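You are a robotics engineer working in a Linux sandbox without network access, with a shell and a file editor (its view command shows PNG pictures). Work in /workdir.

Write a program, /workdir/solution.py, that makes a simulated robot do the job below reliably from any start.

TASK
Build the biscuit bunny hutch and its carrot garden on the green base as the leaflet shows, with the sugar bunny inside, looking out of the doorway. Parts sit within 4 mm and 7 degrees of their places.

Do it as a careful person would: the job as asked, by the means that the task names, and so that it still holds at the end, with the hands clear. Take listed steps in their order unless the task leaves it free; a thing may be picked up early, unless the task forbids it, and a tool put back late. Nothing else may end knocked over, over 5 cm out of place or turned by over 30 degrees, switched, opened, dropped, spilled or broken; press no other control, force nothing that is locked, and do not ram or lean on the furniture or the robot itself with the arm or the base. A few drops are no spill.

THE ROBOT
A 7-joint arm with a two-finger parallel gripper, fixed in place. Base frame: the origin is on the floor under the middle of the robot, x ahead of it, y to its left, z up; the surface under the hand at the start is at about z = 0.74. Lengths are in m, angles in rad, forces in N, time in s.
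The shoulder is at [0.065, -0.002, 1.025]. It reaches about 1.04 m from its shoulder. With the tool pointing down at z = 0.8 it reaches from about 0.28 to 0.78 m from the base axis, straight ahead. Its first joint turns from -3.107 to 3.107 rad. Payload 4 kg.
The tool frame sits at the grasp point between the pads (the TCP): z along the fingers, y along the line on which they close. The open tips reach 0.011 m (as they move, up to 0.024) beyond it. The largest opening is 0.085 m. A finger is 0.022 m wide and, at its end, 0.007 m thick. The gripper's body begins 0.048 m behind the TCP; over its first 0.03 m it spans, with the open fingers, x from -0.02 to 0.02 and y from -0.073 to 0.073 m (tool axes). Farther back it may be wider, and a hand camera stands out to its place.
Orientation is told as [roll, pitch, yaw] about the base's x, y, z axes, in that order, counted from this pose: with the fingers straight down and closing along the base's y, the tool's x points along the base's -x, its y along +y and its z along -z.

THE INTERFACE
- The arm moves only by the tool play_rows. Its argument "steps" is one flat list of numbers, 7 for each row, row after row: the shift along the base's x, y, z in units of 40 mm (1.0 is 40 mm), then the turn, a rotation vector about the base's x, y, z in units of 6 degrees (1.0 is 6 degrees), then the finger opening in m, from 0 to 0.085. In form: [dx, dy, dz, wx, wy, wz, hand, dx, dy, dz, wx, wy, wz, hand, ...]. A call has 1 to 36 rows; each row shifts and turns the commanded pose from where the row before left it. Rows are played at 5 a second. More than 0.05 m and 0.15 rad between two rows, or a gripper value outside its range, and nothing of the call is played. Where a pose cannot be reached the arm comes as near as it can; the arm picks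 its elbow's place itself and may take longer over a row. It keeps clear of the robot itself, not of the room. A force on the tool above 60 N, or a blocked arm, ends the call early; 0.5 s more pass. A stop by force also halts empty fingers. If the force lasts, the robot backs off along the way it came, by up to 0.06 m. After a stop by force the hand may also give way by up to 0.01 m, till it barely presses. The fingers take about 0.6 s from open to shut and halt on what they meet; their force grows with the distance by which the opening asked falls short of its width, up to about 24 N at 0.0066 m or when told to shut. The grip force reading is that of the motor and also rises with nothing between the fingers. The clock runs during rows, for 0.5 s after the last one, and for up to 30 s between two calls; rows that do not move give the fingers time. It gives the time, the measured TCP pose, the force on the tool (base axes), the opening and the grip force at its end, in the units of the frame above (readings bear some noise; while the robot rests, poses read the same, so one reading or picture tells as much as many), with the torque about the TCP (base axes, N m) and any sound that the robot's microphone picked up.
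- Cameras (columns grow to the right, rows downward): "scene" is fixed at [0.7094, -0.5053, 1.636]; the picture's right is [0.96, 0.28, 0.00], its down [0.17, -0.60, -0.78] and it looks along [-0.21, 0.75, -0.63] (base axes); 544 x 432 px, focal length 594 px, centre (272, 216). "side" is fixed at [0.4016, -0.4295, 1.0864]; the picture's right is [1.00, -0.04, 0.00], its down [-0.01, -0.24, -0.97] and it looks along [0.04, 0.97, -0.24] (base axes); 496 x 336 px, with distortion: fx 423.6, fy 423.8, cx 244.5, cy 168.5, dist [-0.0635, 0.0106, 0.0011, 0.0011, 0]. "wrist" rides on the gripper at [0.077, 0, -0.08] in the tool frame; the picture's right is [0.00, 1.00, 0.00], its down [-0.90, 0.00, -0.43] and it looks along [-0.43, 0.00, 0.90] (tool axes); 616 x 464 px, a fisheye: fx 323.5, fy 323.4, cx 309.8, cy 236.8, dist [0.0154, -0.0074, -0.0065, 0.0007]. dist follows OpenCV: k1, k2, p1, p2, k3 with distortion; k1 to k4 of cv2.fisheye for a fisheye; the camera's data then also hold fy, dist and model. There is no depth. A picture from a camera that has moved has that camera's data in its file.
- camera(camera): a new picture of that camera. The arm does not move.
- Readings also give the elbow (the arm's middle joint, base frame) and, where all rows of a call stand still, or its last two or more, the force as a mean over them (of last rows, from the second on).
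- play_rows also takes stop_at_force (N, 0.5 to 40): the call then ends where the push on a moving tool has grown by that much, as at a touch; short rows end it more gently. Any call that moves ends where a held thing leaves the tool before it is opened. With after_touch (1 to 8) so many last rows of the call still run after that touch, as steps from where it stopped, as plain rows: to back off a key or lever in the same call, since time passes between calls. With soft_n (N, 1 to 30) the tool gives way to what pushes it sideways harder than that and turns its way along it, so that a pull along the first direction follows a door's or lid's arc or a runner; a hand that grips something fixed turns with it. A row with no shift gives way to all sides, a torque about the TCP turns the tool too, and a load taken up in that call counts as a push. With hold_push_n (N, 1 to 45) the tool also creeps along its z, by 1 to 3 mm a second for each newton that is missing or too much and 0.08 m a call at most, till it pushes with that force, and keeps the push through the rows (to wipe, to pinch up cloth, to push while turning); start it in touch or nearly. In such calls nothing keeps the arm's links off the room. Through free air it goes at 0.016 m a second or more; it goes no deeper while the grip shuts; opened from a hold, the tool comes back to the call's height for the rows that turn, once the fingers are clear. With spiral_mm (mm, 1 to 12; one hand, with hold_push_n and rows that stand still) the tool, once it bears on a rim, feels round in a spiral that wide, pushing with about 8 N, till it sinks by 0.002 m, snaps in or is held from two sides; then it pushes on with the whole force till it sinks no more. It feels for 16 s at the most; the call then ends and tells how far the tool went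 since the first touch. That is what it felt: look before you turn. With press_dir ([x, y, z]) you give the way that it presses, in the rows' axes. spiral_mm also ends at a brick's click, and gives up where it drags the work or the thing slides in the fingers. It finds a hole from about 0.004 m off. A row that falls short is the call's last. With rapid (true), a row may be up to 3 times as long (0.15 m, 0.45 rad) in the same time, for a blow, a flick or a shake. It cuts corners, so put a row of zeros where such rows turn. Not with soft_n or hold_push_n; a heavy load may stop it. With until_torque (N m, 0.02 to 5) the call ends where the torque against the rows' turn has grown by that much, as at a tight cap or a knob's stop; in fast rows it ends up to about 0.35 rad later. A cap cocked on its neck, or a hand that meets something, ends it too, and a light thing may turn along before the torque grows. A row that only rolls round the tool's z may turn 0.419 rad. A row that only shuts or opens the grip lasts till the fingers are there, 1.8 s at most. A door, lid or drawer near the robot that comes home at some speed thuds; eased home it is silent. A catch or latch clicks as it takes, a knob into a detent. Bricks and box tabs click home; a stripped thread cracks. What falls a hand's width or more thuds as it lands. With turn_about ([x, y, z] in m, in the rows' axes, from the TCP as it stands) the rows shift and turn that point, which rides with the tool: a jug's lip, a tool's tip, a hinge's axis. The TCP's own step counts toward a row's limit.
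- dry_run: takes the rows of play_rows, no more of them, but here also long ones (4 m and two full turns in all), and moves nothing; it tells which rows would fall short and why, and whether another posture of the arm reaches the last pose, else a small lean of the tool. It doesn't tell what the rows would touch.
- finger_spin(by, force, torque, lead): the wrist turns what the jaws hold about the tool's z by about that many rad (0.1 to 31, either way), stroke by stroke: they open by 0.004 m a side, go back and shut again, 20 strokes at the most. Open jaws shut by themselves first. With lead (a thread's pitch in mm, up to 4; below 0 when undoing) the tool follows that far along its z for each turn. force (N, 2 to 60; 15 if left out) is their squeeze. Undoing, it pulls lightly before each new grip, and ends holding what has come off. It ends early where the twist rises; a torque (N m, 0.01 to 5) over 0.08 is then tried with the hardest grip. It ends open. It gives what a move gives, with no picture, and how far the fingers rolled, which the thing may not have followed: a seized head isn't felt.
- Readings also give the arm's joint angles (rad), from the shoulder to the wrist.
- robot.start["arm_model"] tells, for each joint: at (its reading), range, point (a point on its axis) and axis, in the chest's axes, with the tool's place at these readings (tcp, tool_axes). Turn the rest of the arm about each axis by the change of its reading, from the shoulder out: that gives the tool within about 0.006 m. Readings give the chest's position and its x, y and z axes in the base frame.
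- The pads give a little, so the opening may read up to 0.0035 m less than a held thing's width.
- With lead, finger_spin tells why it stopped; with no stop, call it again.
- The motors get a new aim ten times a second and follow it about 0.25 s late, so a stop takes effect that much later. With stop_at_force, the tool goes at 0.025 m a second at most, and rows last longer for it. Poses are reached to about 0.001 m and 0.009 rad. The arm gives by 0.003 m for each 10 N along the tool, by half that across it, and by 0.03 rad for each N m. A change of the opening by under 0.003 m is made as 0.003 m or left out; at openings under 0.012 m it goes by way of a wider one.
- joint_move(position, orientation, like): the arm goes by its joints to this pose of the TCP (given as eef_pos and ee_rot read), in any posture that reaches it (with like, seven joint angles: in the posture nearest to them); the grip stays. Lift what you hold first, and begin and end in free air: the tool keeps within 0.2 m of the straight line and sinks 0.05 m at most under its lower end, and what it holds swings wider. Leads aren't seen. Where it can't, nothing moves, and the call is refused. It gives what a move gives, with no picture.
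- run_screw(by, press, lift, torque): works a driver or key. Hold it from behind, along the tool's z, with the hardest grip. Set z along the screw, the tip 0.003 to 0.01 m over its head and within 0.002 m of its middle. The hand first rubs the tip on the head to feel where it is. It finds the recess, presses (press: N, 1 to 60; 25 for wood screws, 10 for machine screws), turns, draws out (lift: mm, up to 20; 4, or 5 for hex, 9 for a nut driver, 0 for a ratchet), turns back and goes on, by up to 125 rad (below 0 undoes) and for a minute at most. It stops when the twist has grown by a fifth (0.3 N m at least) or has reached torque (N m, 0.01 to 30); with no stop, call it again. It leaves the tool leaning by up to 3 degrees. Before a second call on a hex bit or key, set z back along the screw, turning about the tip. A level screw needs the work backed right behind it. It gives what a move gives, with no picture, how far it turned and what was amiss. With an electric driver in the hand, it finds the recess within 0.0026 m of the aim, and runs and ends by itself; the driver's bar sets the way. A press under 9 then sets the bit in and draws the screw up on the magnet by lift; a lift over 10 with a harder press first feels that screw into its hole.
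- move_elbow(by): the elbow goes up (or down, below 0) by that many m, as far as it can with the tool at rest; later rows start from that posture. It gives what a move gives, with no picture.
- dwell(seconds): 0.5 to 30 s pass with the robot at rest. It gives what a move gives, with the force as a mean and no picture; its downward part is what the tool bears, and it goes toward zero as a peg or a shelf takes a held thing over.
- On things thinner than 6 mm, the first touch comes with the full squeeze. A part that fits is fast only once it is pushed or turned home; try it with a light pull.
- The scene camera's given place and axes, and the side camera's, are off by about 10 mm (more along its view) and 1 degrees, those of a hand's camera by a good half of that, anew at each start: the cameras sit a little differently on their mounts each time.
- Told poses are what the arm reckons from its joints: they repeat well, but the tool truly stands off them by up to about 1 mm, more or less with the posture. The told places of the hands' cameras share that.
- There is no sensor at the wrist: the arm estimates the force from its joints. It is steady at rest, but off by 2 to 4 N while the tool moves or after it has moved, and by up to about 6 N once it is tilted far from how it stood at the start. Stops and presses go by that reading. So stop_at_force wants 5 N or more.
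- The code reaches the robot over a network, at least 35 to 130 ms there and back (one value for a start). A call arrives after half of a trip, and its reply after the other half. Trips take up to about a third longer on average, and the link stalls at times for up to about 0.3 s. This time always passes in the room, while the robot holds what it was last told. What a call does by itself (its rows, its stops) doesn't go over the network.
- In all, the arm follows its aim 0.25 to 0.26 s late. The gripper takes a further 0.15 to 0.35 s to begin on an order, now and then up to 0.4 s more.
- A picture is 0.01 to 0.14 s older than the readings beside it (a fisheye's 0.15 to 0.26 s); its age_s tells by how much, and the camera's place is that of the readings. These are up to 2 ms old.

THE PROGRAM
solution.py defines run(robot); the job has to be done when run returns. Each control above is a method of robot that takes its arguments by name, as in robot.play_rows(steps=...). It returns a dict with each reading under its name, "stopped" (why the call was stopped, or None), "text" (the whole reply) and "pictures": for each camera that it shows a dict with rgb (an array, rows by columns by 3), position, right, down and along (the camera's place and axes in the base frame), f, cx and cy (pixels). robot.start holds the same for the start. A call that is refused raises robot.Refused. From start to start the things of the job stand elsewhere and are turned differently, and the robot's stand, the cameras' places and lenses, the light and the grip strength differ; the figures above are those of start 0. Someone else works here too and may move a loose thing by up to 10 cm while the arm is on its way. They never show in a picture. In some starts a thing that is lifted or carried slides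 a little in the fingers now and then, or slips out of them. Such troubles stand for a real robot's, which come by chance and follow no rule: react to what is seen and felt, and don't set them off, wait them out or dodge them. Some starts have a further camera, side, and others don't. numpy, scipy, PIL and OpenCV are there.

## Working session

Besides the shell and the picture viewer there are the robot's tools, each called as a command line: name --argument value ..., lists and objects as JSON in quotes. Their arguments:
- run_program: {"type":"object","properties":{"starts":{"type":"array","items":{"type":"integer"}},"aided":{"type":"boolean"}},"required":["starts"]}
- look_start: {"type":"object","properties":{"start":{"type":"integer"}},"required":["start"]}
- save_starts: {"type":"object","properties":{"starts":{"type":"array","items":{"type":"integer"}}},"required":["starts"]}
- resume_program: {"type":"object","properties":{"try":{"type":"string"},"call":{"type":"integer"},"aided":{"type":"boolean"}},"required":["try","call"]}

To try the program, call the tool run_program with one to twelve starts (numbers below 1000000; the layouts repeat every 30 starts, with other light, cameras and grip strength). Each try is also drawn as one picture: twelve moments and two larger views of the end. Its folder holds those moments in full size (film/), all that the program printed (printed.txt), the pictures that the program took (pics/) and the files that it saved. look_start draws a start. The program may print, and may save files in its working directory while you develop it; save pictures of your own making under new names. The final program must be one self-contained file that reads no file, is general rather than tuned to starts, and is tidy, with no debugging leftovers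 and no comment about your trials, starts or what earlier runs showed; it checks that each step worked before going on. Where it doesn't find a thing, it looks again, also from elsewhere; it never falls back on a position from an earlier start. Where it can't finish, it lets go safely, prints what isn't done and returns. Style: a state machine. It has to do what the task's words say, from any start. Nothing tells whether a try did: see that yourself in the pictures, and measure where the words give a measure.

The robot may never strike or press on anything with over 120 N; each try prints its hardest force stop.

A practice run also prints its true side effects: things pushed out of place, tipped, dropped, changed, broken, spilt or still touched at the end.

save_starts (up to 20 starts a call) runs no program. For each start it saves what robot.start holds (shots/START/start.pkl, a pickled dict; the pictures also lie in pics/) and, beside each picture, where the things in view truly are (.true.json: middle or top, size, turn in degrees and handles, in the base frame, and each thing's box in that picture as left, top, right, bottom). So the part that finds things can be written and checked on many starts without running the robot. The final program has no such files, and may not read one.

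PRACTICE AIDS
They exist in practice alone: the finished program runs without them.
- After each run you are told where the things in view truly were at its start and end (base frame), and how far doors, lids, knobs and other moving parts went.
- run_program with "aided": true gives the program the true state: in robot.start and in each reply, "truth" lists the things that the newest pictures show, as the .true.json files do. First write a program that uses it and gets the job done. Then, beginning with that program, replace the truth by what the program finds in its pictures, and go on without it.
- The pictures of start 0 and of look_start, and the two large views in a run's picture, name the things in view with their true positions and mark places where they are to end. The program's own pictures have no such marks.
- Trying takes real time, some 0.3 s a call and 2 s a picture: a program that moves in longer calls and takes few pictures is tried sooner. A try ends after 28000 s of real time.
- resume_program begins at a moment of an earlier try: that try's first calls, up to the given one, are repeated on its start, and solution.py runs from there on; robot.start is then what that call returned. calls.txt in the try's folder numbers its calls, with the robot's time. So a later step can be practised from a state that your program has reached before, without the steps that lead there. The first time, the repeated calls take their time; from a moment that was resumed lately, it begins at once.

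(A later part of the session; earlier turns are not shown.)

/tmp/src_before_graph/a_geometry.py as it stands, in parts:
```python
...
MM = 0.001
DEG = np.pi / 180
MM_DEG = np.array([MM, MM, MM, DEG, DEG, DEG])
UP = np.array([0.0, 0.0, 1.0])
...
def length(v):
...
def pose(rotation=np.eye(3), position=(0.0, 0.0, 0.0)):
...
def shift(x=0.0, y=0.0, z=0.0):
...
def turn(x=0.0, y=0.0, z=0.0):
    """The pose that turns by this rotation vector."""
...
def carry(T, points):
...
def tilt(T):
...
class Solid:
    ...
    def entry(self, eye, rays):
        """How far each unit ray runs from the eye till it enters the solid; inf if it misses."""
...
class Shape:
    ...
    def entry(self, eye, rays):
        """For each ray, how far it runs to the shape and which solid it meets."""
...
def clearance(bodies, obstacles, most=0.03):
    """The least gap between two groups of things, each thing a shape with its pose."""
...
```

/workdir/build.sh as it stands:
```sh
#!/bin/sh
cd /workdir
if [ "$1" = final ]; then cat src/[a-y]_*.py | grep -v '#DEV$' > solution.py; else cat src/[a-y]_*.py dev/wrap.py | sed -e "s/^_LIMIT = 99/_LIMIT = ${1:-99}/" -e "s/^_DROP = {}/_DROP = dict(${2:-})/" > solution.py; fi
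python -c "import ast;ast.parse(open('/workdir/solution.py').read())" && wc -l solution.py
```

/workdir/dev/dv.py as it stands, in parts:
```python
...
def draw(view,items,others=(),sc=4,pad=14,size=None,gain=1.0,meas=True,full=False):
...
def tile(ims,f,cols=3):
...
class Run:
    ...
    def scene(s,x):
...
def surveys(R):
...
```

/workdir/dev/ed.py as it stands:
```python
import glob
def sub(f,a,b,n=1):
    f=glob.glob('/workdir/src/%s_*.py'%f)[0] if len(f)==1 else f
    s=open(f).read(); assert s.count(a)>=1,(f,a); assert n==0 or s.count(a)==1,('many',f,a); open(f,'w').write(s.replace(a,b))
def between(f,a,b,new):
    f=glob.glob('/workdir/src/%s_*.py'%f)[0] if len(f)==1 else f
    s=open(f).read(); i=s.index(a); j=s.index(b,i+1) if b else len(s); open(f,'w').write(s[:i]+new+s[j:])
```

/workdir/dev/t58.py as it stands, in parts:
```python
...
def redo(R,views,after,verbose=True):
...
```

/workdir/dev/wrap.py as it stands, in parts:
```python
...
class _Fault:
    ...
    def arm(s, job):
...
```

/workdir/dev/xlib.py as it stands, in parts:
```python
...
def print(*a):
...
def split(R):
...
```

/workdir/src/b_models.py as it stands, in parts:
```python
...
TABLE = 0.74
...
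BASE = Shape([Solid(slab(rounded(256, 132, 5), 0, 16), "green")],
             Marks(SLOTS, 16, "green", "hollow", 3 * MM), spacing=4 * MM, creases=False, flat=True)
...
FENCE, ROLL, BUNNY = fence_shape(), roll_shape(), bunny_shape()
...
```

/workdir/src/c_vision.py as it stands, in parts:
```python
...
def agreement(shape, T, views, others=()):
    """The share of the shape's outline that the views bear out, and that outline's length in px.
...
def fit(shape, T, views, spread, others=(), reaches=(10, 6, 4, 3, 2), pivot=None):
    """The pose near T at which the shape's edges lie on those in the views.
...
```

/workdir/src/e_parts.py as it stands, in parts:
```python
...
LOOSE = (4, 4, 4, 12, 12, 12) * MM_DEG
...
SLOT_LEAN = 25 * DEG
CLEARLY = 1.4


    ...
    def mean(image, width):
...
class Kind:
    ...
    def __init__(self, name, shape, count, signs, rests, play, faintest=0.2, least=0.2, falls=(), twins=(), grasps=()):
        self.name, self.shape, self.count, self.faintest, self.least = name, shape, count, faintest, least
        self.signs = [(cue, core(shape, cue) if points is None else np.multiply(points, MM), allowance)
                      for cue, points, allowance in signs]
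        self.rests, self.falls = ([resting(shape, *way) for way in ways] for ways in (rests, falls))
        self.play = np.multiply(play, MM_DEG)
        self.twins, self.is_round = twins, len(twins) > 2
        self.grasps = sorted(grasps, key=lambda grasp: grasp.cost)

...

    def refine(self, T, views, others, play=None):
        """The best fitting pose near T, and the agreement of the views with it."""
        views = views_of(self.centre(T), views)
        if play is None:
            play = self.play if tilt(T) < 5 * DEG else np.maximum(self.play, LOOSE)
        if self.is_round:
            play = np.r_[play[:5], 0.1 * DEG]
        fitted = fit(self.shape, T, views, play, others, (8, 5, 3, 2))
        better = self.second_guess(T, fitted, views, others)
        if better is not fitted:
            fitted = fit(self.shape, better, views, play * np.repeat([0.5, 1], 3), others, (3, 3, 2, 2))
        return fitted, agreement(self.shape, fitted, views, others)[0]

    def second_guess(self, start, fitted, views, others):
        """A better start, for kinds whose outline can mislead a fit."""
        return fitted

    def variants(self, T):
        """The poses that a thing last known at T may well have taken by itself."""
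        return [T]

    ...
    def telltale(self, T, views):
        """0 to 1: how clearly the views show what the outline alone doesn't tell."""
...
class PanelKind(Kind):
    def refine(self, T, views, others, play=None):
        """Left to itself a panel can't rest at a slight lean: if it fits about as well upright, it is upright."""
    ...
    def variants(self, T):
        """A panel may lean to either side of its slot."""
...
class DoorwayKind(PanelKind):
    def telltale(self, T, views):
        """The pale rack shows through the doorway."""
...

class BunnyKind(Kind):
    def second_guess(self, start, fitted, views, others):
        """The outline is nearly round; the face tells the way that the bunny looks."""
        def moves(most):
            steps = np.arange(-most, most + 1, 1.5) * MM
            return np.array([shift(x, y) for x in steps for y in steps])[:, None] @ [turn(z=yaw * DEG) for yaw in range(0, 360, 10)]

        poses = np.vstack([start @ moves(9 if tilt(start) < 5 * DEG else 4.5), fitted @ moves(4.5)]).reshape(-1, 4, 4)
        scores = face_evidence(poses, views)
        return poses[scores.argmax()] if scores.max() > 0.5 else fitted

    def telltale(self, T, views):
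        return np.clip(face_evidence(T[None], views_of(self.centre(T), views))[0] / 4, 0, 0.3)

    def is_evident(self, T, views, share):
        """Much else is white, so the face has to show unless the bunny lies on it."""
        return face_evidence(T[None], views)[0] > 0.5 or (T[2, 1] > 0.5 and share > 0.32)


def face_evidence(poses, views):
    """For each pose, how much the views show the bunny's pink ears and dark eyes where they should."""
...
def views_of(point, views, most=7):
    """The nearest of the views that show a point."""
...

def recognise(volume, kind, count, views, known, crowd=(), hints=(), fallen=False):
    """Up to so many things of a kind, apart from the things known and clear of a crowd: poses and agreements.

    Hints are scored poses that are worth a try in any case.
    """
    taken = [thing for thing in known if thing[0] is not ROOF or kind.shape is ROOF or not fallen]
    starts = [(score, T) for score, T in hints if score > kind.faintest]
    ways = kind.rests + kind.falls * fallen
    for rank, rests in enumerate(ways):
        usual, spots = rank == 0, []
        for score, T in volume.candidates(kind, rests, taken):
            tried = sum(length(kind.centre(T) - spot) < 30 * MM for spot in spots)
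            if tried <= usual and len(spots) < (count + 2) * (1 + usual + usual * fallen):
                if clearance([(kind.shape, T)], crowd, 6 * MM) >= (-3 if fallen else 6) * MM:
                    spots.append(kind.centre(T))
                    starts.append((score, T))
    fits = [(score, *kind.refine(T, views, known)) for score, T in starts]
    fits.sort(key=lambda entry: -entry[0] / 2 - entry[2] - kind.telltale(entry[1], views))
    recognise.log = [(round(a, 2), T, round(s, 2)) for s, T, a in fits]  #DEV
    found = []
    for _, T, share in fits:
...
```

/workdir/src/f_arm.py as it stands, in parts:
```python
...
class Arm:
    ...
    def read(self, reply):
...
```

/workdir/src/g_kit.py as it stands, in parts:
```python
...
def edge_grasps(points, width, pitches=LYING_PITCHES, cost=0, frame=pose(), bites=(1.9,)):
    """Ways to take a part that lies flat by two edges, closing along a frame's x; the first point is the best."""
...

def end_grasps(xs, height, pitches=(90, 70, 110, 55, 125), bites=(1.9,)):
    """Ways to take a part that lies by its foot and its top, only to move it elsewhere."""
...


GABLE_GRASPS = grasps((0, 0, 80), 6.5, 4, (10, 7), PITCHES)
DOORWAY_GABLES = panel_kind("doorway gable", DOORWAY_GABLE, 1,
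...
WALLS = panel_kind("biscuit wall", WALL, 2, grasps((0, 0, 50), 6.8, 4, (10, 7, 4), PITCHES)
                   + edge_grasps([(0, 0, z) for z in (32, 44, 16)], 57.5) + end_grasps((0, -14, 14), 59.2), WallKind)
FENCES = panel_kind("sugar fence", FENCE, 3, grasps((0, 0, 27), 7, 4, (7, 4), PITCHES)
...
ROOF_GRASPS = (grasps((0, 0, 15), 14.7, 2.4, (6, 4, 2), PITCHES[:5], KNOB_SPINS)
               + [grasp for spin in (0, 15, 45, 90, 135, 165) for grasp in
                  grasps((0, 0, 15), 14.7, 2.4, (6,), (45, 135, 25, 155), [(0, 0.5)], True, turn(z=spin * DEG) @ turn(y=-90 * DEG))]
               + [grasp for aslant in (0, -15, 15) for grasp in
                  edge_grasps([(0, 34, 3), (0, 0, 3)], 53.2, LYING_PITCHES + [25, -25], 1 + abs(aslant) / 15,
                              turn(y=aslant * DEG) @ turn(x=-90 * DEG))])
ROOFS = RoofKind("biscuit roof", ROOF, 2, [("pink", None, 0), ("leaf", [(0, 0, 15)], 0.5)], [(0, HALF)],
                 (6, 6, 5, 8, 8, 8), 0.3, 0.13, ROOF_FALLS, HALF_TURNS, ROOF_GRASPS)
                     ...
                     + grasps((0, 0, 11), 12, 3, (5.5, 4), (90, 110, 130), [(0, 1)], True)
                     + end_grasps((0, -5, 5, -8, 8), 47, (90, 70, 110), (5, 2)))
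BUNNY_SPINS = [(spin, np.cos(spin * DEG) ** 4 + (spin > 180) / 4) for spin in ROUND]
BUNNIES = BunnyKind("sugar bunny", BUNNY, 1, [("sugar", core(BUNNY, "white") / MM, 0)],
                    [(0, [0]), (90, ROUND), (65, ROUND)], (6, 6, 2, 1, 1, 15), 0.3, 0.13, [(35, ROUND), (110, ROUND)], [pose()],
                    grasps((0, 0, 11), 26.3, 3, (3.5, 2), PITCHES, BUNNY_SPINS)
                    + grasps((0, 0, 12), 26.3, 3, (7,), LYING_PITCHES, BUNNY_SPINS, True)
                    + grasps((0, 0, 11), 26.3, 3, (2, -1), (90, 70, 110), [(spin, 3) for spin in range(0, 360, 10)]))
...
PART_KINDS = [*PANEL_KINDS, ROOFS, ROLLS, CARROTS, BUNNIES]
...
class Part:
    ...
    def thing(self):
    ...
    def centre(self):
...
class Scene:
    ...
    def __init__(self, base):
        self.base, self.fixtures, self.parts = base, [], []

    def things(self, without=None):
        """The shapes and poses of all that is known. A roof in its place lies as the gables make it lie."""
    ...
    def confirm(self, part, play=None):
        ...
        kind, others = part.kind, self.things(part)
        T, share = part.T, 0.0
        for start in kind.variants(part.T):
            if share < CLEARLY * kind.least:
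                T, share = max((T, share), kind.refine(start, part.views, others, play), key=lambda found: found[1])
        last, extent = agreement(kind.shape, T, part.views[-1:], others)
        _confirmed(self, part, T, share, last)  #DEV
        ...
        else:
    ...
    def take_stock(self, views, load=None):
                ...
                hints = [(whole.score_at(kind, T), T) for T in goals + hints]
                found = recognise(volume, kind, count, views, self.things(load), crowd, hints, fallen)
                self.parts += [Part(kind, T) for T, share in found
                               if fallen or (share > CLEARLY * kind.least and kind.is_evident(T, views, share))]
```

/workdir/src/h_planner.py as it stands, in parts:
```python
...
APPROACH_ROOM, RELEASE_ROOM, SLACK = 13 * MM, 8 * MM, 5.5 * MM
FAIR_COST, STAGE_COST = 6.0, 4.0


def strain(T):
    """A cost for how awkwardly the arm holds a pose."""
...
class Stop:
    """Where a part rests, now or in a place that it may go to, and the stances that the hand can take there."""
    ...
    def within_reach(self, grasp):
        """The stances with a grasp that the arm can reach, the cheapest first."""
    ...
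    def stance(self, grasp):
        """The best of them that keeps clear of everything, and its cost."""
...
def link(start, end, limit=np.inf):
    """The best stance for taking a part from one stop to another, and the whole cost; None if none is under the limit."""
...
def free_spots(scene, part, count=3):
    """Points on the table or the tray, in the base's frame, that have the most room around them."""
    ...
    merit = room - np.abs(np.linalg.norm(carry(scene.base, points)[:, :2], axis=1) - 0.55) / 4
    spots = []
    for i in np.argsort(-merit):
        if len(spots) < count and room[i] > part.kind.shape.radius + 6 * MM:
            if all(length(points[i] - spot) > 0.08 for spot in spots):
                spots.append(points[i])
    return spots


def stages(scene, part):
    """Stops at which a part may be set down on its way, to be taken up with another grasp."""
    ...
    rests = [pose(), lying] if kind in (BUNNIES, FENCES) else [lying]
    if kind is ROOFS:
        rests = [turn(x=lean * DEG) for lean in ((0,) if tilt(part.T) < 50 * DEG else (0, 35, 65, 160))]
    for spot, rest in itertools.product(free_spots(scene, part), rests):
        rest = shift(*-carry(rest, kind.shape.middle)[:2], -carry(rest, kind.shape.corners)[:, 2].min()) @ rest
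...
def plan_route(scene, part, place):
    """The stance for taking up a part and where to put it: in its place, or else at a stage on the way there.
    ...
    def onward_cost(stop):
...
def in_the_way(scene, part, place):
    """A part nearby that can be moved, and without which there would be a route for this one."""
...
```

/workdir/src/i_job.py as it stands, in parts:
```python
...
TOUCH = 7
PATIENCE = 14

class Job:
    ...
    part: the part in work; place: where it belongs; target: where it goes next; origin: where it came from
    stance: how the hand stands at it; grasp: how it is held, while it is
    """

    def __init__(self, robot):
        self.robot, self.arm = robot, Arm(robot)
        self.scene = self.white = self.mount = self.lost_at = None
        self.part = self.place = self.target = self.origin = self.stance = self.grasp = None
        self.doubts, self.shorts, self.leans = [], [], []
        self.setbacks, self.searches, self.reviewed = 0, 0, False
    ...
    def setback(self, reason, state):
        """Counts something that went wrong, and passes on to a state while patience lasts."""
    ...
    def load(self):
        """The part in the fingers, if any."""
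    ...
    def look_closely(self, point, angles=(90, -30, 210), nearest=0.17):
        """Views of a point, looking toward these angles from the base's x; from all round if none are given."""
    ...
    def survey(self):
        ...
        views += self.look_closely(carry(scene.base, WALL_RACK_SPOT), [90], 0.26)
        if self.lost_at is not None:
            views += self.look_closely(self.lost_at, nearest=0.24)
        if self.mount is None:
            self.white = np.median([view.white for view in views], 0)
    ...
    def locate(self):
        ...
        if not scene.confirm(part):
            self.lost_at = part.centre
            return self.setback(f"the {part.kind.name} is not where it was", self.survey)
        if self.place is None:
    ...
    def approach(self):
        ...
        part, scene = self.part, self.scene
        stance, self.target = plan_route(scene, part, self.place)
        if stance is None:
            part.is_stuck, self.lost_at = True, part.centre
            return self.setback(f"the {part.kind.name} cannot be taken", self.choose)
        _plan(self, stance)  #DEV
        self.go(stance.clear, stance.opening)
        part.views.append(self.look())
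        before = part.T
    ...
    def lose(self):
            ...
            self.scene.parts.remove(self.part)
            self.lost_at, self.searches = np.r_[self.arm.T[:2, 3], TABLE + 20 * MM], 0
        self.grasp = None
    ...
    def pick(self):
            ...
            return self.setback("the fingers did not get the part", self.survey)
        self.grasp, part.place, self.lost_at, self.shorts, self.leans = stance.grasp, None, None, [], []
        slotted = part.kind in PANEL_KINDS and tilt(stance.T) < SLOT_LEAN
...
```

```bash
cd /workdir && python - <<'E'
exec(open('dev/ed.py').read())
sub('g','(6,), (45, 135, 25, 155), [(0, 0.5)]','(6,), (45, 25), [(0, 0.5)]')
between('g','def end_grasps(','GABLE_GRASPS =','''def end_grasps(xs, height, pitches=(90, 70, 110, 55, 125), bites=(1.9,), skews=(0,)):
    """Ways to take a part that lies by its foot and its top, only to move it elsewhere."""
    return [grasp for skew in skews for grasp in edge_grasps([(x, 0, height / 2) for x in xs], height, pitches,
                                                             1 + abs(skew) / 12, turn(y=(90 + skew) * DEG), bites)]


''')
sub('g','end_grasps((0, -5, 5, -8, 8), 47, (90, 70, 110), (5, 2))','end_grasps((0, -4, 4, -7, 7), 47, (90,), (5, 2), (0, -7, 7, -14, 14))')
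sub('g','end_grasps((0, -14, 14), 59.2)','end_grasps((0, -12, 12, -23, 23), 59.2)')
E
export OMP_NUM_THREADS=1; time timeout 578 python dev/t61.py -v roof carrot wall
```

```text
biscuit wall {'direct': 1, 'stage': 40, 'clear': 0, 'none': 1} max 1s
   276 [-129.   12.   34.] [ 0.32 -0.57  0.76]
biscuit roof {'direct': 18, 'stage': 7, 'clear': 0, 'none': 16} max 17s
   21 [-93.  16.  74.] [-0.07  0.59 -0.81]
   35 [ -76. -153.   17.] [ 0.61  0.   -0.79]
   51 [-134.  -80.   12.] [ 0.   -0.34 -0.94]
   65 [-55. -12.  64.] [-0.51  0.61 -0.61]
   76 [-46.   2.  60.] [-0.29  0.25 -0.93]
   77 [-42. -22.  85.] [ 0.51  0.14 -0.85]
   84 [ 19. -91.  12.] [-0.43  0.   -0.9 ]
   113 [ -37. -135.   17.] [-0.61  0.   -0.79]
   129 [-16. -93.  12.] [ 0.22  0.11 -0.97]
   143 [  18. -233.   12.] [-0.37 -0.14 -0.92]
   144 [-122.  -83.   12.] [ 0.42  0.   -0.91]
   159 [-103.  -87.   12.] [ 0.35  0.01 -0.94]
   174 [  3. -57.  28.] [ 0.64  0.2  -0.74]
   203 [  6. -59.  25.] [-0.98  0.   -0.22]
   247 [-135.    2.   24.] [-0.97  0.   -0.24]
   272 [-61. -88.  20.] [-0.28 -0.33 -0.9 ]
marzipan carrot {'direct': 38, 'stage': 27, 'clear': 2, 'none': 5} max 9s
   9 [ 70. -76.   7.] [-0.7  -0.7   0.08]
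   10 [72. 73.  7.] [ 0.5  -0.86  0.09]
   192 [139. -14.  12.] [-0.36 -0.86  0.35]
   251 [ 98. -73.   7.] [0.7  0.7  0.08]
   282 [21.  9. 23.] [-0.92 -0.38  0.08]
real	3m20.249s
user	6m31.067s
sys	0m0.252s
```

```bash
cd /workdir && cat > dev/t63.py <<'E'
exec(open('/workdir/dev/dv.py').read())
F=pickle.load(open('/workdir/dev/falls.pkl','rb'))
for i in map(int,sys.argv[1:]):
    x=F[i]; sc=Run.scene(None,x); p=sc.parts[x['part']]; st=Stop(sc,p); S=stages(sc,p); out={}
    for s in S:
        k=int(round(tilt(s.place.T)/DEG)); out.setdefault(k,[]).append(link(st,s)[1])
    print(i,len(S),[(s/MM).round() for s in free_spots(sc,p)],{k:(int(np.isfinite(v).sum()),round(min(v),1)) for k,v in out.items()})
E
python dev/t63.py 51 84 113 129
```

```text
51 64 [array([ 360., -200.,    0.]), array([-330.,   55.,    0.])] {0: (0, inf), 35: (0, inf), 65: (0, inf), 160: (15, np.float64(2.6))}
84 96 [array([ 375., -200.,    0.]), array([-330., -200.,    0.]), array([375., -35.,   0.])] {0: (0, inf), 35: (0, inf), 65: (0, inf), 160: (24, 3.7)}
113 96 [array([ 390., -200.,    0.]), array([ 360., -125.,    0.]), array([345., -35.,   0.])] {0: (0, inf), 35: (0, inf), 65: (0, inf), 160: (24, 3.9)}
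129 32 [array([ 420., -200.,    0.])] {0: (0, inf), 35: (0, inf), 65: (0, inf), 160: (8, np.float64(2.8))}
```

```bash
cd /workdir && cat > /tmp/a.py <<'E'
exec(open('/workdir/dev/dv.py').read())
F=pickle.load(open('/workdir/dev/falls.pkl','rb'))
for i in (51,113):
    x=F[i]; sc=Run.scene(None,x); p=sc.parts[x['part']]; st=Stop(sc,p); S=[s for s in stages(sc,p) if abs(tilt(s.place.T)/DEG-65)<1]
    for g in ROOF_GRASPS:
        if g.width>.05 and abs(g.T[1,2])>.7 and abs(g.T[2,1])<.01: print(g.T[:3,2].round(2),(g.T[:3,3]*1e3).round(),len(st.within_reach(g)),st.stance(g)[1],sum(len(s.within_reach(g)) for s in S),sum(s.stance(g)[0] is not None for s in S))
E
python /tmp/a.py
```

```text
[-0.   -0.77  0.64] [  0.  42. -17.] 2 inf 0 0
[ 0.   -0.77 -0.64] [-0. 42. 23.] 0 inf 8 8
[-0.   -0.91  0.42] [  0.  47. -14.] 0 inf 8 8
[ 0.   -0.91 -0.42] [-0. 47. 20.] 0 inf 7 7
[-0.   -0.77  0.64] [  0.   8. -17.] 2 inf 0 0
[ 0.   -0.77 -0.64] [-0.  8. 23.] 0 inf 8 8
[-0.   -0.91  0.42] [  0.  13. -14.] 2 inf 7 7
[ 0.   -0.91 -0.42] [-0. 13. 20.] 0 inf 7 7
[-0.   -0.77  0.64] [  0.  42. -17.] 4 inf 0 0
[ 0.   -0.77 -0.64] [-0. 42. 23.] 0 inf 23 23
[-0.   -0.91  0.42] [  0.  47. -14.] 0 inf 11 10
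[ 0.   -0.91 -0.42] [-0. 47. 20.] 0 inf 22 22
[-0.   -0.77  0.64] [  0.   8. -17.] 4 inf 0 0
[ 0.   -0.77 -0.64] [-0.  8. 23.] 0 inf 23 23
[-0.   -0.91  0.42] [  0.  13. -14.] 0 inf 11 10
[ 0.   -0.91 -0.42] [-0. 13. 20.] 0 inf 22 22
```

```bash
cd /workdir && python - <<'E'
exec(open('dev/ed.py').read())
between('h','    others = stages(scene, part)','def in_the_way','''    others = stages(scene, part)
    rest = {stop: STAGE_COST + onward_cost(stop) for stop in others}
    onward = sorted((stop for stop in others if rest[stop] < np.inf), key=rest.get)
    for stop in onward:
        stance, first = link(start, stop, cost - rest[stop])
        if stance:
            best, cost = (stance, stop.place), first + rest[stop]
    for stop in others if cost == np.inf else ():
        stance, first = link(start, stop, cost - 2 * STAGE_COST)
        for then in onward if stance else ():
            linked, second = link(stop, then, cost - first - STAGE_COST - rest[then])
            if linked:
                best, cost = (stance, stop.place), first + STAGE_COST + second + rest[then]
    return best


''')
E
export OMP_NUM_THREADS=1; time timeout 578 python dev/t61.py -v roof
```

```text
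biscuit roof {'direct': 18, 'stage': 19, 'clear': 0, 'none': 4} max 1s
   76 [-46.   2.  60.] [-0.29  0.25 -0.93]
   203 [  6. -59.  25.] [-0.98  0.   -0.22]
   247 [-135.    2.   24.] [-0.97  0.   -0.24]
   272 [-61. -88.  20.] [-0.28 -0.33 -0.9 ]
real	0m9.943s
user	0m18.658s
sys	0m0.149s
```

```bash
cd /workdir && python - <<'E'
exec(open('dev/ed.py').read())
sub('g','(6,), (45, 25), [(0, 0.5)]','(6,), (45, 25, 8), [(0, 0.5)]')
sub('h','''    if kind is ROOFS:
        rests = [turn(x=lean * DEG) for lean in ((0,) if tilt(part.T) < 50 * DEG else (0, 35, 65, 160))]
''','''    if kind is ROOFS:
        rests = [pose()] + [turn(*lean * DEG) for lean in ROOF_LEANS if tilt(part.T) > 50 * DEG]
''')
sub('h','''FAIR_COST, STAGE_COST = 6.0, 4.0
''','''FAIR_COST, STAGE_COST = 6.0, 4.0
# How a roof that is not the right way up may be set down, in degrees about its x and y
ROOF_LEANS = np.array([(35, 0), (65, 0), (0, 45), (160, 0)])
''')
sub('i','''        stance, self.target = plan_route(scene, part, self.place)
        if stance is None:
            part.is_stuck''','''        stance, self.target = plan_route(scene, part, self.place)
        if stance is None:
            other = self.place and in_the_way(scene, part, self.place)
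            if other:
                self.part, self.place, self.stance = other, None, None
                return self.locate
            part.is_stuck''')
E
export OMP_NUM_THREADS=1; python dev/t61.py -v roof; (python dev/t58.py 020_start216 > /tmp/o1 &  python dev/t58.py 021_start240 > /tmp/o2; wait; cat /tmp/o1 /tmp/o2) | cut -c1-150
```

```text
biscuit roof {'direct': 18, 'stage': 19, 'clear': 0, 'none': 4} max 1s
   76 [-46.   2.  60.] [-0.29  0.25 -0.93]
   203 [  6. -59.  25.] [-0.98  0.   -0.22]
   247 [-135.    2.   24.] [-0.97  0.   -0.24]
   272 [-61. -88.  20.] [-0.28 -0.33 -0.9 ]
216 0 30  (12s)
216 1 221  t roof e2 t7/6 (9s)
216 2 305  t roof e1 t142/142 (14s)
216 3 338  t roof e1 t142/142 (14s)
216 4 371  t roof e1 t142/142 (14s)
216 5 404  t roof e1 t142/142 (14s)
216 6 437  t roof e1 t142/142 (13s)
216 7 470  t roof e1 t142/142 (13s)
216 8 503  t roof e1 t142/142 (14s)
216 9 536  t roof e1 t142/142 (13s)
216 10 569  t roof e2 t142/142 (13s)
216 11 602  t roof e2 t142/142 (13s)
216 12 635  t roof e1 t142/142 (13s)
216 13 668  t roof e2 t142/142 (14s)
216 14 701  t roof e2 t142/142 (13s)
240 0 30   bunny e12 t1/63 (21s)
240 1 69   bunny e6 t48/63 (26s)
240 2 126   bunny e1 t62/64 (15s)
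240 3 317  t roof e2 t143/143 (14s)
240 4 350  t roof e2 t143/143 (13s)
240 5 383  t roof e2 t143/143 (14s)
240 6 432  t roof e1 t143/143 (12s)
240 7 459  t roof e2 t143/143 (12s)
240 8 486  t roof e1 t143/143 (12s)
240 9 513  t roof e2 t143/143 (12s)
240 10 540  t roof e1 t143/143 (12s)
240 11 567  t roof e2 t143/143 (12s)
240 12 594  t roof e2 t143/143 (12s)
```

```bash
cd /workdir && for r in 021_start236 021_start233 021_start240; do echo $r; grep -E "fit  bunny|fit bunny|FORCED sugar b|SETBACK.*bunny" runs/$r/dev.txt | sed -e 's/  */ /g; s/\[[^]]*\] err/err/; s/fit bunny//' | head -14 | cut -c1-70 | tr '\n' '|'; echo; done; cat dev/t59.py
```

```text
021_start236
  0.48 0.41 err [-2. 1. 0.] y-1 t0/0 face 1.4|  0.52 0.55 err [-2. 1. 0.] y-0 t1/0 face 3.0| FORCED sugar bunny 17|  0.41 0.38 err [-1. -1. 2.] y24 t92/98 face 0.0|  0.39 0.28 err [ 0. -1. 2.] y27 t93/98 face 0.0| SETBACK the sugar bunny is not yet in its place|  0.52 0.47 err [-2. 0. 1.] y5 t99/100 face 0.9|  0.54 0.57 err [-2. 1. 1.] y3 t100/100 face 1.0| FORCED sugar bunny 13|  0.16 0.12 err [204. 2. 13.] y-35 t98/94 face 0.0| SETBACK the sugar bunny is not where it was|  0.11 0.08 err [-3. 8. 11.] y-34 t38/94 face 0.8| SETBACK the sugar bunny is not where it was|  0.17 0.09 err [175. -24. 11.] y-37 t84/94 face 0.0|
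021_start233
  0.26 0.16 err [252. 83. -15.] y160 t94/0 face 0.0| SETBACK the sugar bunny is not where it was|  0.38 0.40 err [2. 0. 1.] y-0 t0/0 face 2.6|  0.40 0.41 err [2. 0. 1.] y-0 t1/0 face 4.3|  0.57 0.57 err [2. 1. 0.] y0 t1/0 face 2.9|  0.41 0.35 err [1. 1. 0.] y1 t1/0 face 0.1|
021_start240
  0.08 0.06 err [-153. 159. 7.] y-11 t0/63 face 0.6| SETBACK the sugar bunny is not where it was|  0.33 0.32 err [0. 1. 3.] y11 t55/63 face -0.0|  0.50 0.51 err [0. 0. 1.] y-0 t62/63 face -0.0|  0.49 0.44 err [0. 0. 1.] y-0 t62/63 face -0.0|  0.14 0.12 err [ 2. -7. 0.] y143 t62/64 face 0.2| SETBACK the sugar bunny is not where it was|  0.47 0.40 err [ 1. -1. 1.] y0 t62/64 face -0.0|  0.46 0.42 err [1. 0. 1.] y0 t62/64 face -0.0|  0.47 0.56 err [ 2. 1. -1.] y-0 t0/0 face 1.5|  0.39 0.35 err [1. 0. 0.] y1 t0/0 face -0.3|  0.32 0.29 err [1. 0. 0.] y-2 t2/0 face 1.7|
exec(open('/workdir/dev/t58.py').read().split("if __name__")[0])
_rec=recognise; name=sys.argv[1]; LOG=[]
def recognise(volume,kind,*a):
    out=_rec(volume,kind,*a)
    if name in kind.name: LOG.append((kind,recognise.log,volume))
    return out
ims=[]
for arg in sys.argv[2:]:
    run,i=arg.split(':'); R=Run(run); views,after=surveys(R)[int(i)]; LOG.clear(); sc,s=redo(R,views,after); K=LOG[0][0]; B=inverse(sc.base)
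    ts=list({tuple(t['centre']):t for v in views for t in v.truth if t['name']==K.name}.values())
    t=max(ts,key=lambda t:min([length(p.centre-t['centre']) for p in sc.parts if p.kind is K]+[9])); c=np.array(t['centre'])
    print(arg,s,'true',(carry(B,c)*1e3).round(),t['tilt'],t['yaw'])
    for _,log,vol in LOG:
        f=lambda e:'%.2f/%.2f e%.0f t%.0f'%(e[0],e[2],length(K.centre(e[1])-c)*1e3,tilt(e[1])/DEG)+(' f%.1f'%face_evidence(e[1][None],views_of(K.centre(e[1]),views))[0] if K is BUNNIES else '')
        print('  ',len(log),'; '.join(map(f,log[:3])),'|| near:','; '.join([f(e) for e in log if length(K.centre(e[1])-c)<.02][:4]))
    if K is BUNNIES and t['tilt']<3:
        T=tpose(t); T2,sh=K.refine(T,views,sc.things(next((p for p in sc.parts if p.kind is K),None))); print('   from truth %.2f'%sh,'cue %.2f %.2f'%(LOG[0][2].score_at(K.signs,T),LOG[-1][2].score_at(K.signs,T)),'face %.1f'%face_evidence(T2[None],views_of(c,views))[0],(offset(T,T2)/MM_DEG).round())
    for v in views_of(c,views)[:3]:
        u=v.project(c[None])[0]; r=min(.06/length(v.eye-c)*323,150)
        ims.append(Image.fromarray(np.clip(v.image*210,0,255).astype(np.uint8)).crop((u[0]-r,u[1]-r,u[0]+r,u[1]+r)).resize((200,200),Image.BICUBIC))
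tile(ims,'a_%s.png'%name,6 if len(ims)>3 else 3)
```

```bash
cd /workdir && python - <<'E'
exec(open('dev/ed.py').read())
sub('e','''    def second_guess(self, start, fitted, views, others):
        """A better start, for kinds''','''    def search(self, T, views, others, play=None):
        """The same, for a thing that may have stirred since it was at T."""
        best = T, 0.0
        for start in self.variants(T):
            if best[1] < self.clear:
                best = max(best, self.refine(start, views, others, play), key=lambda found: found[1])
        return best

    def second_guess(self, start, fitted, views, others):
        """A better start, for kinds''')
sub('e','''        self.play = np.multiply(play, MM_DEG)
''','''        self.play, self.clear = np.multiply(play, MM_DEG), 1.4 * least
''')
sub('e','CLEARLY = 1.4\n','')
sub('g','share > CLEARLY * kind.least and','share > kind.clear and')
sub('g','''        T, share = part.T, 0.0
        for start in kind.variants(part.T):
            if share < CLEARLY * kind.least:
                T, share = max((T, share), kind.refine(start, part.views, others, play), key=lambda found: found[1])
''','''        T, share = kind.search(part.T, part.views, others, play)
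''')
sub('e','''class BunnyKind(Kind):
''','''class BunnyKind(Kind):
    def search(self, T, views, others, play=None):
        """Short of a good fit, it tries all the ways to rest about the same middle."""
        fits = [self.refine(T, views, others, play)]
        if play is None and fits[0][1] < 0.36:
            middle, nearest = self.signs[0][1].mean(0), views_of(self.centre(T), views, 3)
            spot = np.r_[carry(T, middle)[:2], carry(T, self.shape.corners)[:, 2].min()]
            starts = [shift(*spot) @ shift(*-carry(rest, middle)[:2]) @ rest for way in self.rests + self.falls for rest in way[::2]]
            rough = [fit(self.shape, start, nearest, 2 * LOOSE, others, (10, 6, 3)) for start in starts]
            rough.sort(key=lambda start: -agreement(self.shape, start, nearest, others)[0])
            fits += [self.refine(start, views, others) for start in rough[:4]]
        return max(fits, key=lambda found: found[1] + self.telltale(found[0], views))

''')
sub('e','''    fits.sort(key=lambda entry: -entry[0] / 2 - entry[2] - kind.telltale(entry[1], views))
''','''    spots = []
    for score, T in sorted(starts, key=lambda start: -start[0]) if fallen else ():
        if len(spots) < 3 and all(length(kind.centre(T) - spot) > 30 * MM for spot in spots):
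            spots.append(kind.centre(T))
            fits.append((score, *kind.search(T, views, known)))
    fits.sort(key=lambda entry: -entry[0] / 2 - entry[2] - kind.telltale(entry[1], views))
''')
E
cat > dev/t64.py <<'E'
# bunny in every recorded survey in which it is loose
exec(open('/workdir/dev/t58.py').read().split("if __name__")[0])
_rec=recognise; LOG=[]
def recognise(volume,kind,*a):
    out=_rec(volume,kind,*a)
    if kind is BUNNIES: LOG.append(recognise.log)
    return out
def one(job):
    run,i=job; R=Run(run); views,after=surveys(R)[i]; LOG.clear(); t0=time.process_time(); sc,_=redo(R,views,after)
    ts=[t for v in views for t in v.truth if t['name']=='sugar bunny']
    if not ts or not LOG: return ''
    t=ts[-1]; e=lambda T:length(BUNNIES.centre(T)-t['centre'])*1e3; log=LOG[-1]; p=[p for p in sc.parts if p.kind is BUNNIES]
    near=[x for x in log if e(x[1])<20][:1]; far=[x for x in log if e(x[1])>20][:1]
    f=lambda x:'%.2f/%.2f f%.1f'%(x[0],x[2],face_evidence(x[1][None],views_of(BUNNIES.centre(x[1]),views))[0])
    return '%s:%d p%d %s t%d [%s|%s] %.0fs'%(run[-3:],i,len(LOG),'e%.0f t%.0f'%(e(p[0].T),tilt(p[0].T)/DEG) if p else 'NONE',t['tilt'],''.join(map(f,near)),''.join(map(f,far)),time.process_time()-t0)
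if __name__=='__main__':
    from multiprocessing import Pool
    jobs=[(a.split(':')[0],int(i)) for a in sys.argv[1:] for i in a.split(':')[1].split(',')]
    with Pool(2) as P: print('\n'.join(filter(None,P.map(one,jobs,1))))
E
export OMP_NUM_THREADS=1; time python dev/t64.py 021_start236:0,1,2,3,4 021_start233:0,1 021_start240:0,1,2 021_start232:1,2 020_start215:1,2 019_start7:0,1
```

```text
236:0 p2 e1 t0 t0 [0.37/0.75 f-0.5|0.38/0.71 f0.0] 26s
236:1 p1 e3 t92 t98 [0.47/0.78 f0.0|0.15/0.42 f-0.1] 15s
236:2 p2 e4 t88 t94 [0.20/0.78 f7.4|0.08/0.45 f1.4] 32s
236:3 p2 e12 t35 t94 [0.10/0.76 f1.5|0.07/0.49 f1.6] 32s
236:4 p2 e206 t97 t94 [0.11/0.76 f1.3|0.27/0.67 f0.0] 31s
233:0 p2 e2 t1 t0 [0.36/0.74 f0.2|0.31/0.77 f0.0] 28s
233:1 p2 e4 t11 t0 [0.29/0.75 f-0.3|0.37/0.71 f0.0] 29s
240:0 p2 e8 t93 t63 [0.40/0.83 f0.0|0.27/0.75 f0.0] 27s
240:1 p2 e8 t96 t63 [0.49/0.82 f0.0|0.09/0.52 f1.2] 32s
240:2 p1 e1 t62 t64 [0.47/0.80 f-0.0|0.07/0.52 f-0.5] 15s
232:1 p1 e2 t98 t99 [0.62/0.76 f1.8|0.15/0.50 f-0.0] 14s
232:2 p1 e2 t98 t99 [0.66/0.79 f1.7|0.18/0.37 f-0.4] 15s
215:1 p1 e1 t0 t0 [0.44/0.60 f2.5|0.10/0.47 f1.2] 14s
rt7:0 p1 e2 t70 t73 [0.47/0.78 f1.7|0.17/0.60 f0.0] 12s
real	3m12.043s
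user	6m13.130s
sys	0m4.336s
```

```bash
cd /workdir && cat > dev/t65.py <<'E'
exec(open('/workdir/dev/t64.py').read().split("def one")[0])
def one(job):
    run,i=job; R=Run(run); views,after=surveys(R)[i]; LOG.clear(); sc,_=redo(R,views,after)
    t=[t for v in views for t in v.truth if t['name']=='sugar bunny'][-1]; e=lambda T:length(BUNNIES.centre(T)-t['centre'])*1e3; log=LOG[-1]
    oth=sc.things(next(p for p in sc.parts if p.kind is BUNNIES)); ims=[]
    for x in [x for x in log if e(x[1])<20][:1]+[x for x in log if e(x[1])>20][:1]:
        ims+=[draw(v,[(BUNNY,x[1])],oth,size=200,pad=18) for v in views_of(BUNNIES.centre(x[1]),views)[:3]]
    return ims
from multiprocessing import Pool
jobs=[(a.split(':')[0],int(i)) for a in sys.argv[1:] for i in a.split(':')[1].split(',')]
with Pool(2) as P: tile(sum(P.map(one,jobs,1),[]),'a.png',6)
E
export OMP_NUM_THREADS=1; python dev/t65.py 021_start236:0,4 021_start233:1 021_start240:0
```

```text
(no output)
```

View /workdir/view/a.png

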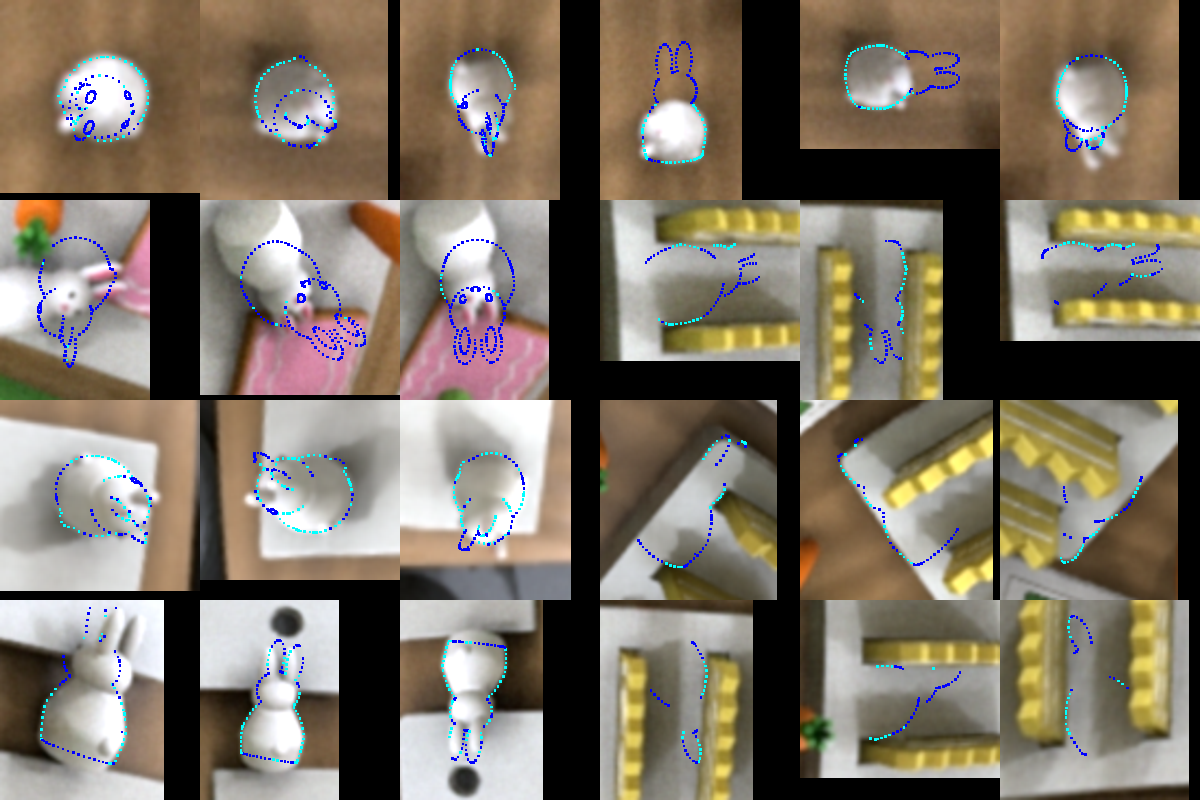

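```bash
cd /workdir && python - <<'E'
exec(open('dev/ed.py').read())
between('e','''    def search(self, T, views, others, play=None):
        """Short of''','''    def second_guess(self, start, fitted, views, others):
        """The outline is nearly round''','''    def refine(self, T, views, others, play=None):
        """White on white, a fit may well end inside a rack."""
        fitted, share = super().refine(T, views, others, play)
        sunk = clearance([(self.shape, fitted)], [thing for thing in others if thing[0] is not BASE], MM) < -4.5 * MM
        return fitted, share / 3 if sunk and play is None else share

    def search(self, T, views, others, play=None):
        """Short of a good fit, it tries all the ways to rest with the body or the head at the same spot."""
        fits = [self.refine(T, views, others, play)]
        if play is None and fits[0][1] < 0.42:
            body, head, nearest = 17 * MM * UP, 31 * MM * UP, views_of(self.centre(T), views, 4)
            spot = np.r_[carry(T, body)[:2], max(TABLE, carry(T, self.shape.corners)[:, 2].min())]
            starts = [shift(*spot) @ shift(*-carry(rest, point)[:2]) @ rest for way in self.rests + self.falls
                      for point, first in ((body, 0), (head, 1)) for rest in way[first::2]]
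            rough = [fit(self.shape, start, nearest, 2 * LOOSE, others, (10, 6, 3)) for start in starts]
            rough.sort(key=lambda start: -agreement(self.shape, start, nearest, others)[0])
            fits += [self.refine(start, views, others) for start in rough[:5]]
        return max(fits, key=lambda found: found[1] + self.telltale(found[0], views) / 2)

''')
sub('e','''def recognise(volume, kind, count, views, known, crowd=(), hints=(), fallen=False):''','''def recognise(volume, kind, count, views, known, crowd=(), hints=(), refuted=(), fallen=False):''')
sub('e','''    Hints are scored poses that are worth a try in any case.
    """
''','''    Hints are scored poses that are worth a try in any case; refuted are points where a close look found none.
    """
    def merit(entry):
        score, T, share = entry
        return score / 2 + share + kind.telltale(T, views) - sum(length(kind.centre(T) - spot) < 25 * MM for spot in refuted) / 8

''')
sub('e','''fits.sort(key=lambda entry: -entry[0] / 2 - entry[2] - kind.telltale(entry[1], views))''','''fits.sort(key=merit, reverse=True)''')
sub('g','crowd, hints, fallen)','crowd, hints, self.refuted[kind], fallen)')
sub('g','''        self.base, self.fixtures, self.parts = base, [], []
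''','''        self.base, self.fixtures, self.parts = base, [], []
        self.refuted = {kind: [] for kind in PART_KINDS}
''')
sub('i','''            self.lost_at = part.centre
            return self.setback(f"the {part.kind.name} is not where it was", self.survey)''','''            scene.refuted[part.kind].append(part.centre)
            self.spots.append(part.centre)
            return self.setback(f"the {part.kind.name} is not where it was", self.survey)''')
sub('i','''        if self.lost_at is not None:
            views += self.look_closely(self.lost_at, nearest=0.24)
''','''        for spot in self.spots[:1] + self.spots[1:][-1:]:
            views += self.look_closely(spot, nearest=0.24)
''')
sub('i','self.mount = self.lost_at = None','self.mount = None')
sub('i','self.doubts, self.shorts, self.leans = [], [], []','self.spots, self.doubts, self.shorts, self.leans = [], [], [], []')
sub('i','''            part.is_stuck, self.lost_at = True, part.centre
''','''            part.is_stuck = True
            self.spots.append(part.centre)
''')
sub('i','self.lost_at, self.searches = np.r_[self.arm.T[:2, 3], TABLE + 20 * MM], 0','self.spots, self.searches = [np.r_[self.arm.T[:2, 3], TABLE + 20 * MM]], 0')
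sub('i','self.grasp, part.place, self.lost_at, self.shorts, self.leans = stance.grasp, None, None, [], []','self.grasp, part.place, self.spots, self.shorts, self.leans = stance.grasp, None, [], [], []')
sub('i','''    stance: how the hand stands at it; grasp: how it is held, while it is
''','''    stance: how the hand stands at it; grasp: how it is held, while it is
    spots: where a missing part may be; doubts: parts that may be off their places
    shorts, leans: how far the part stopped short, and how it tipped, at each try to put it
''')
E
grep -n lost_at src/*; export OMP_NUM_THREADS=1; time python dev/t64.py 021_start236:0,2,3,4,5 021_start233:0,1 021_start240:0,1
```

```text
236:0 p2 e2 t1 t0 [0.56/0.75 f-0.1|0.38/0.71 f0.0] 34s
236:2 p2 e2 t94 t94 [0.28/0.78 f7.0|0.08/0.45 f1.4] 40s
236:3 p2 e2 t92 t94 [0.26/0.79 f8.6|0.07/0.49 f1.6] 38s
236:4 p2 e1 t95 t94 [0.27/0.78 f6.5|0.24/0.67 f0.0] 38s
236:5 p2 e1 t94 t94 [0.27/0.77 f6.3|0.10/0.74 f0.8] 40s
233:0 p2 e2 t1 t0 [0.37/0.77 f0.4|0.22/0.68 f-0.1] 36s
233:1 p2 e27 t98 t0 [0.29/0.73 f-0.1|0.33/0.75 f0.0] 39s
240:0 p2 e14 t117 t63 [0.55/0.83 f0.0|0.25/0.75 f0.0] 35s
240:1 p2 e6 t48 t63 [0.38/0.80 f0.0|0.09/0.52 f1.2] 38s
real	3m22.849s
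user	6m1.523s
sys	0m2.561s
```

```bash
cd /workdir && sed -i 's/^PATIENCE = 14/PATIENCE = 18/' src/i_job.py && ./build.sh 99 "bunny=.25,roof=.25,roll=.1,carrot=.12,wall=.2,fence=.3,most=4,seed=2"
```

```text
2434 solution.py
```

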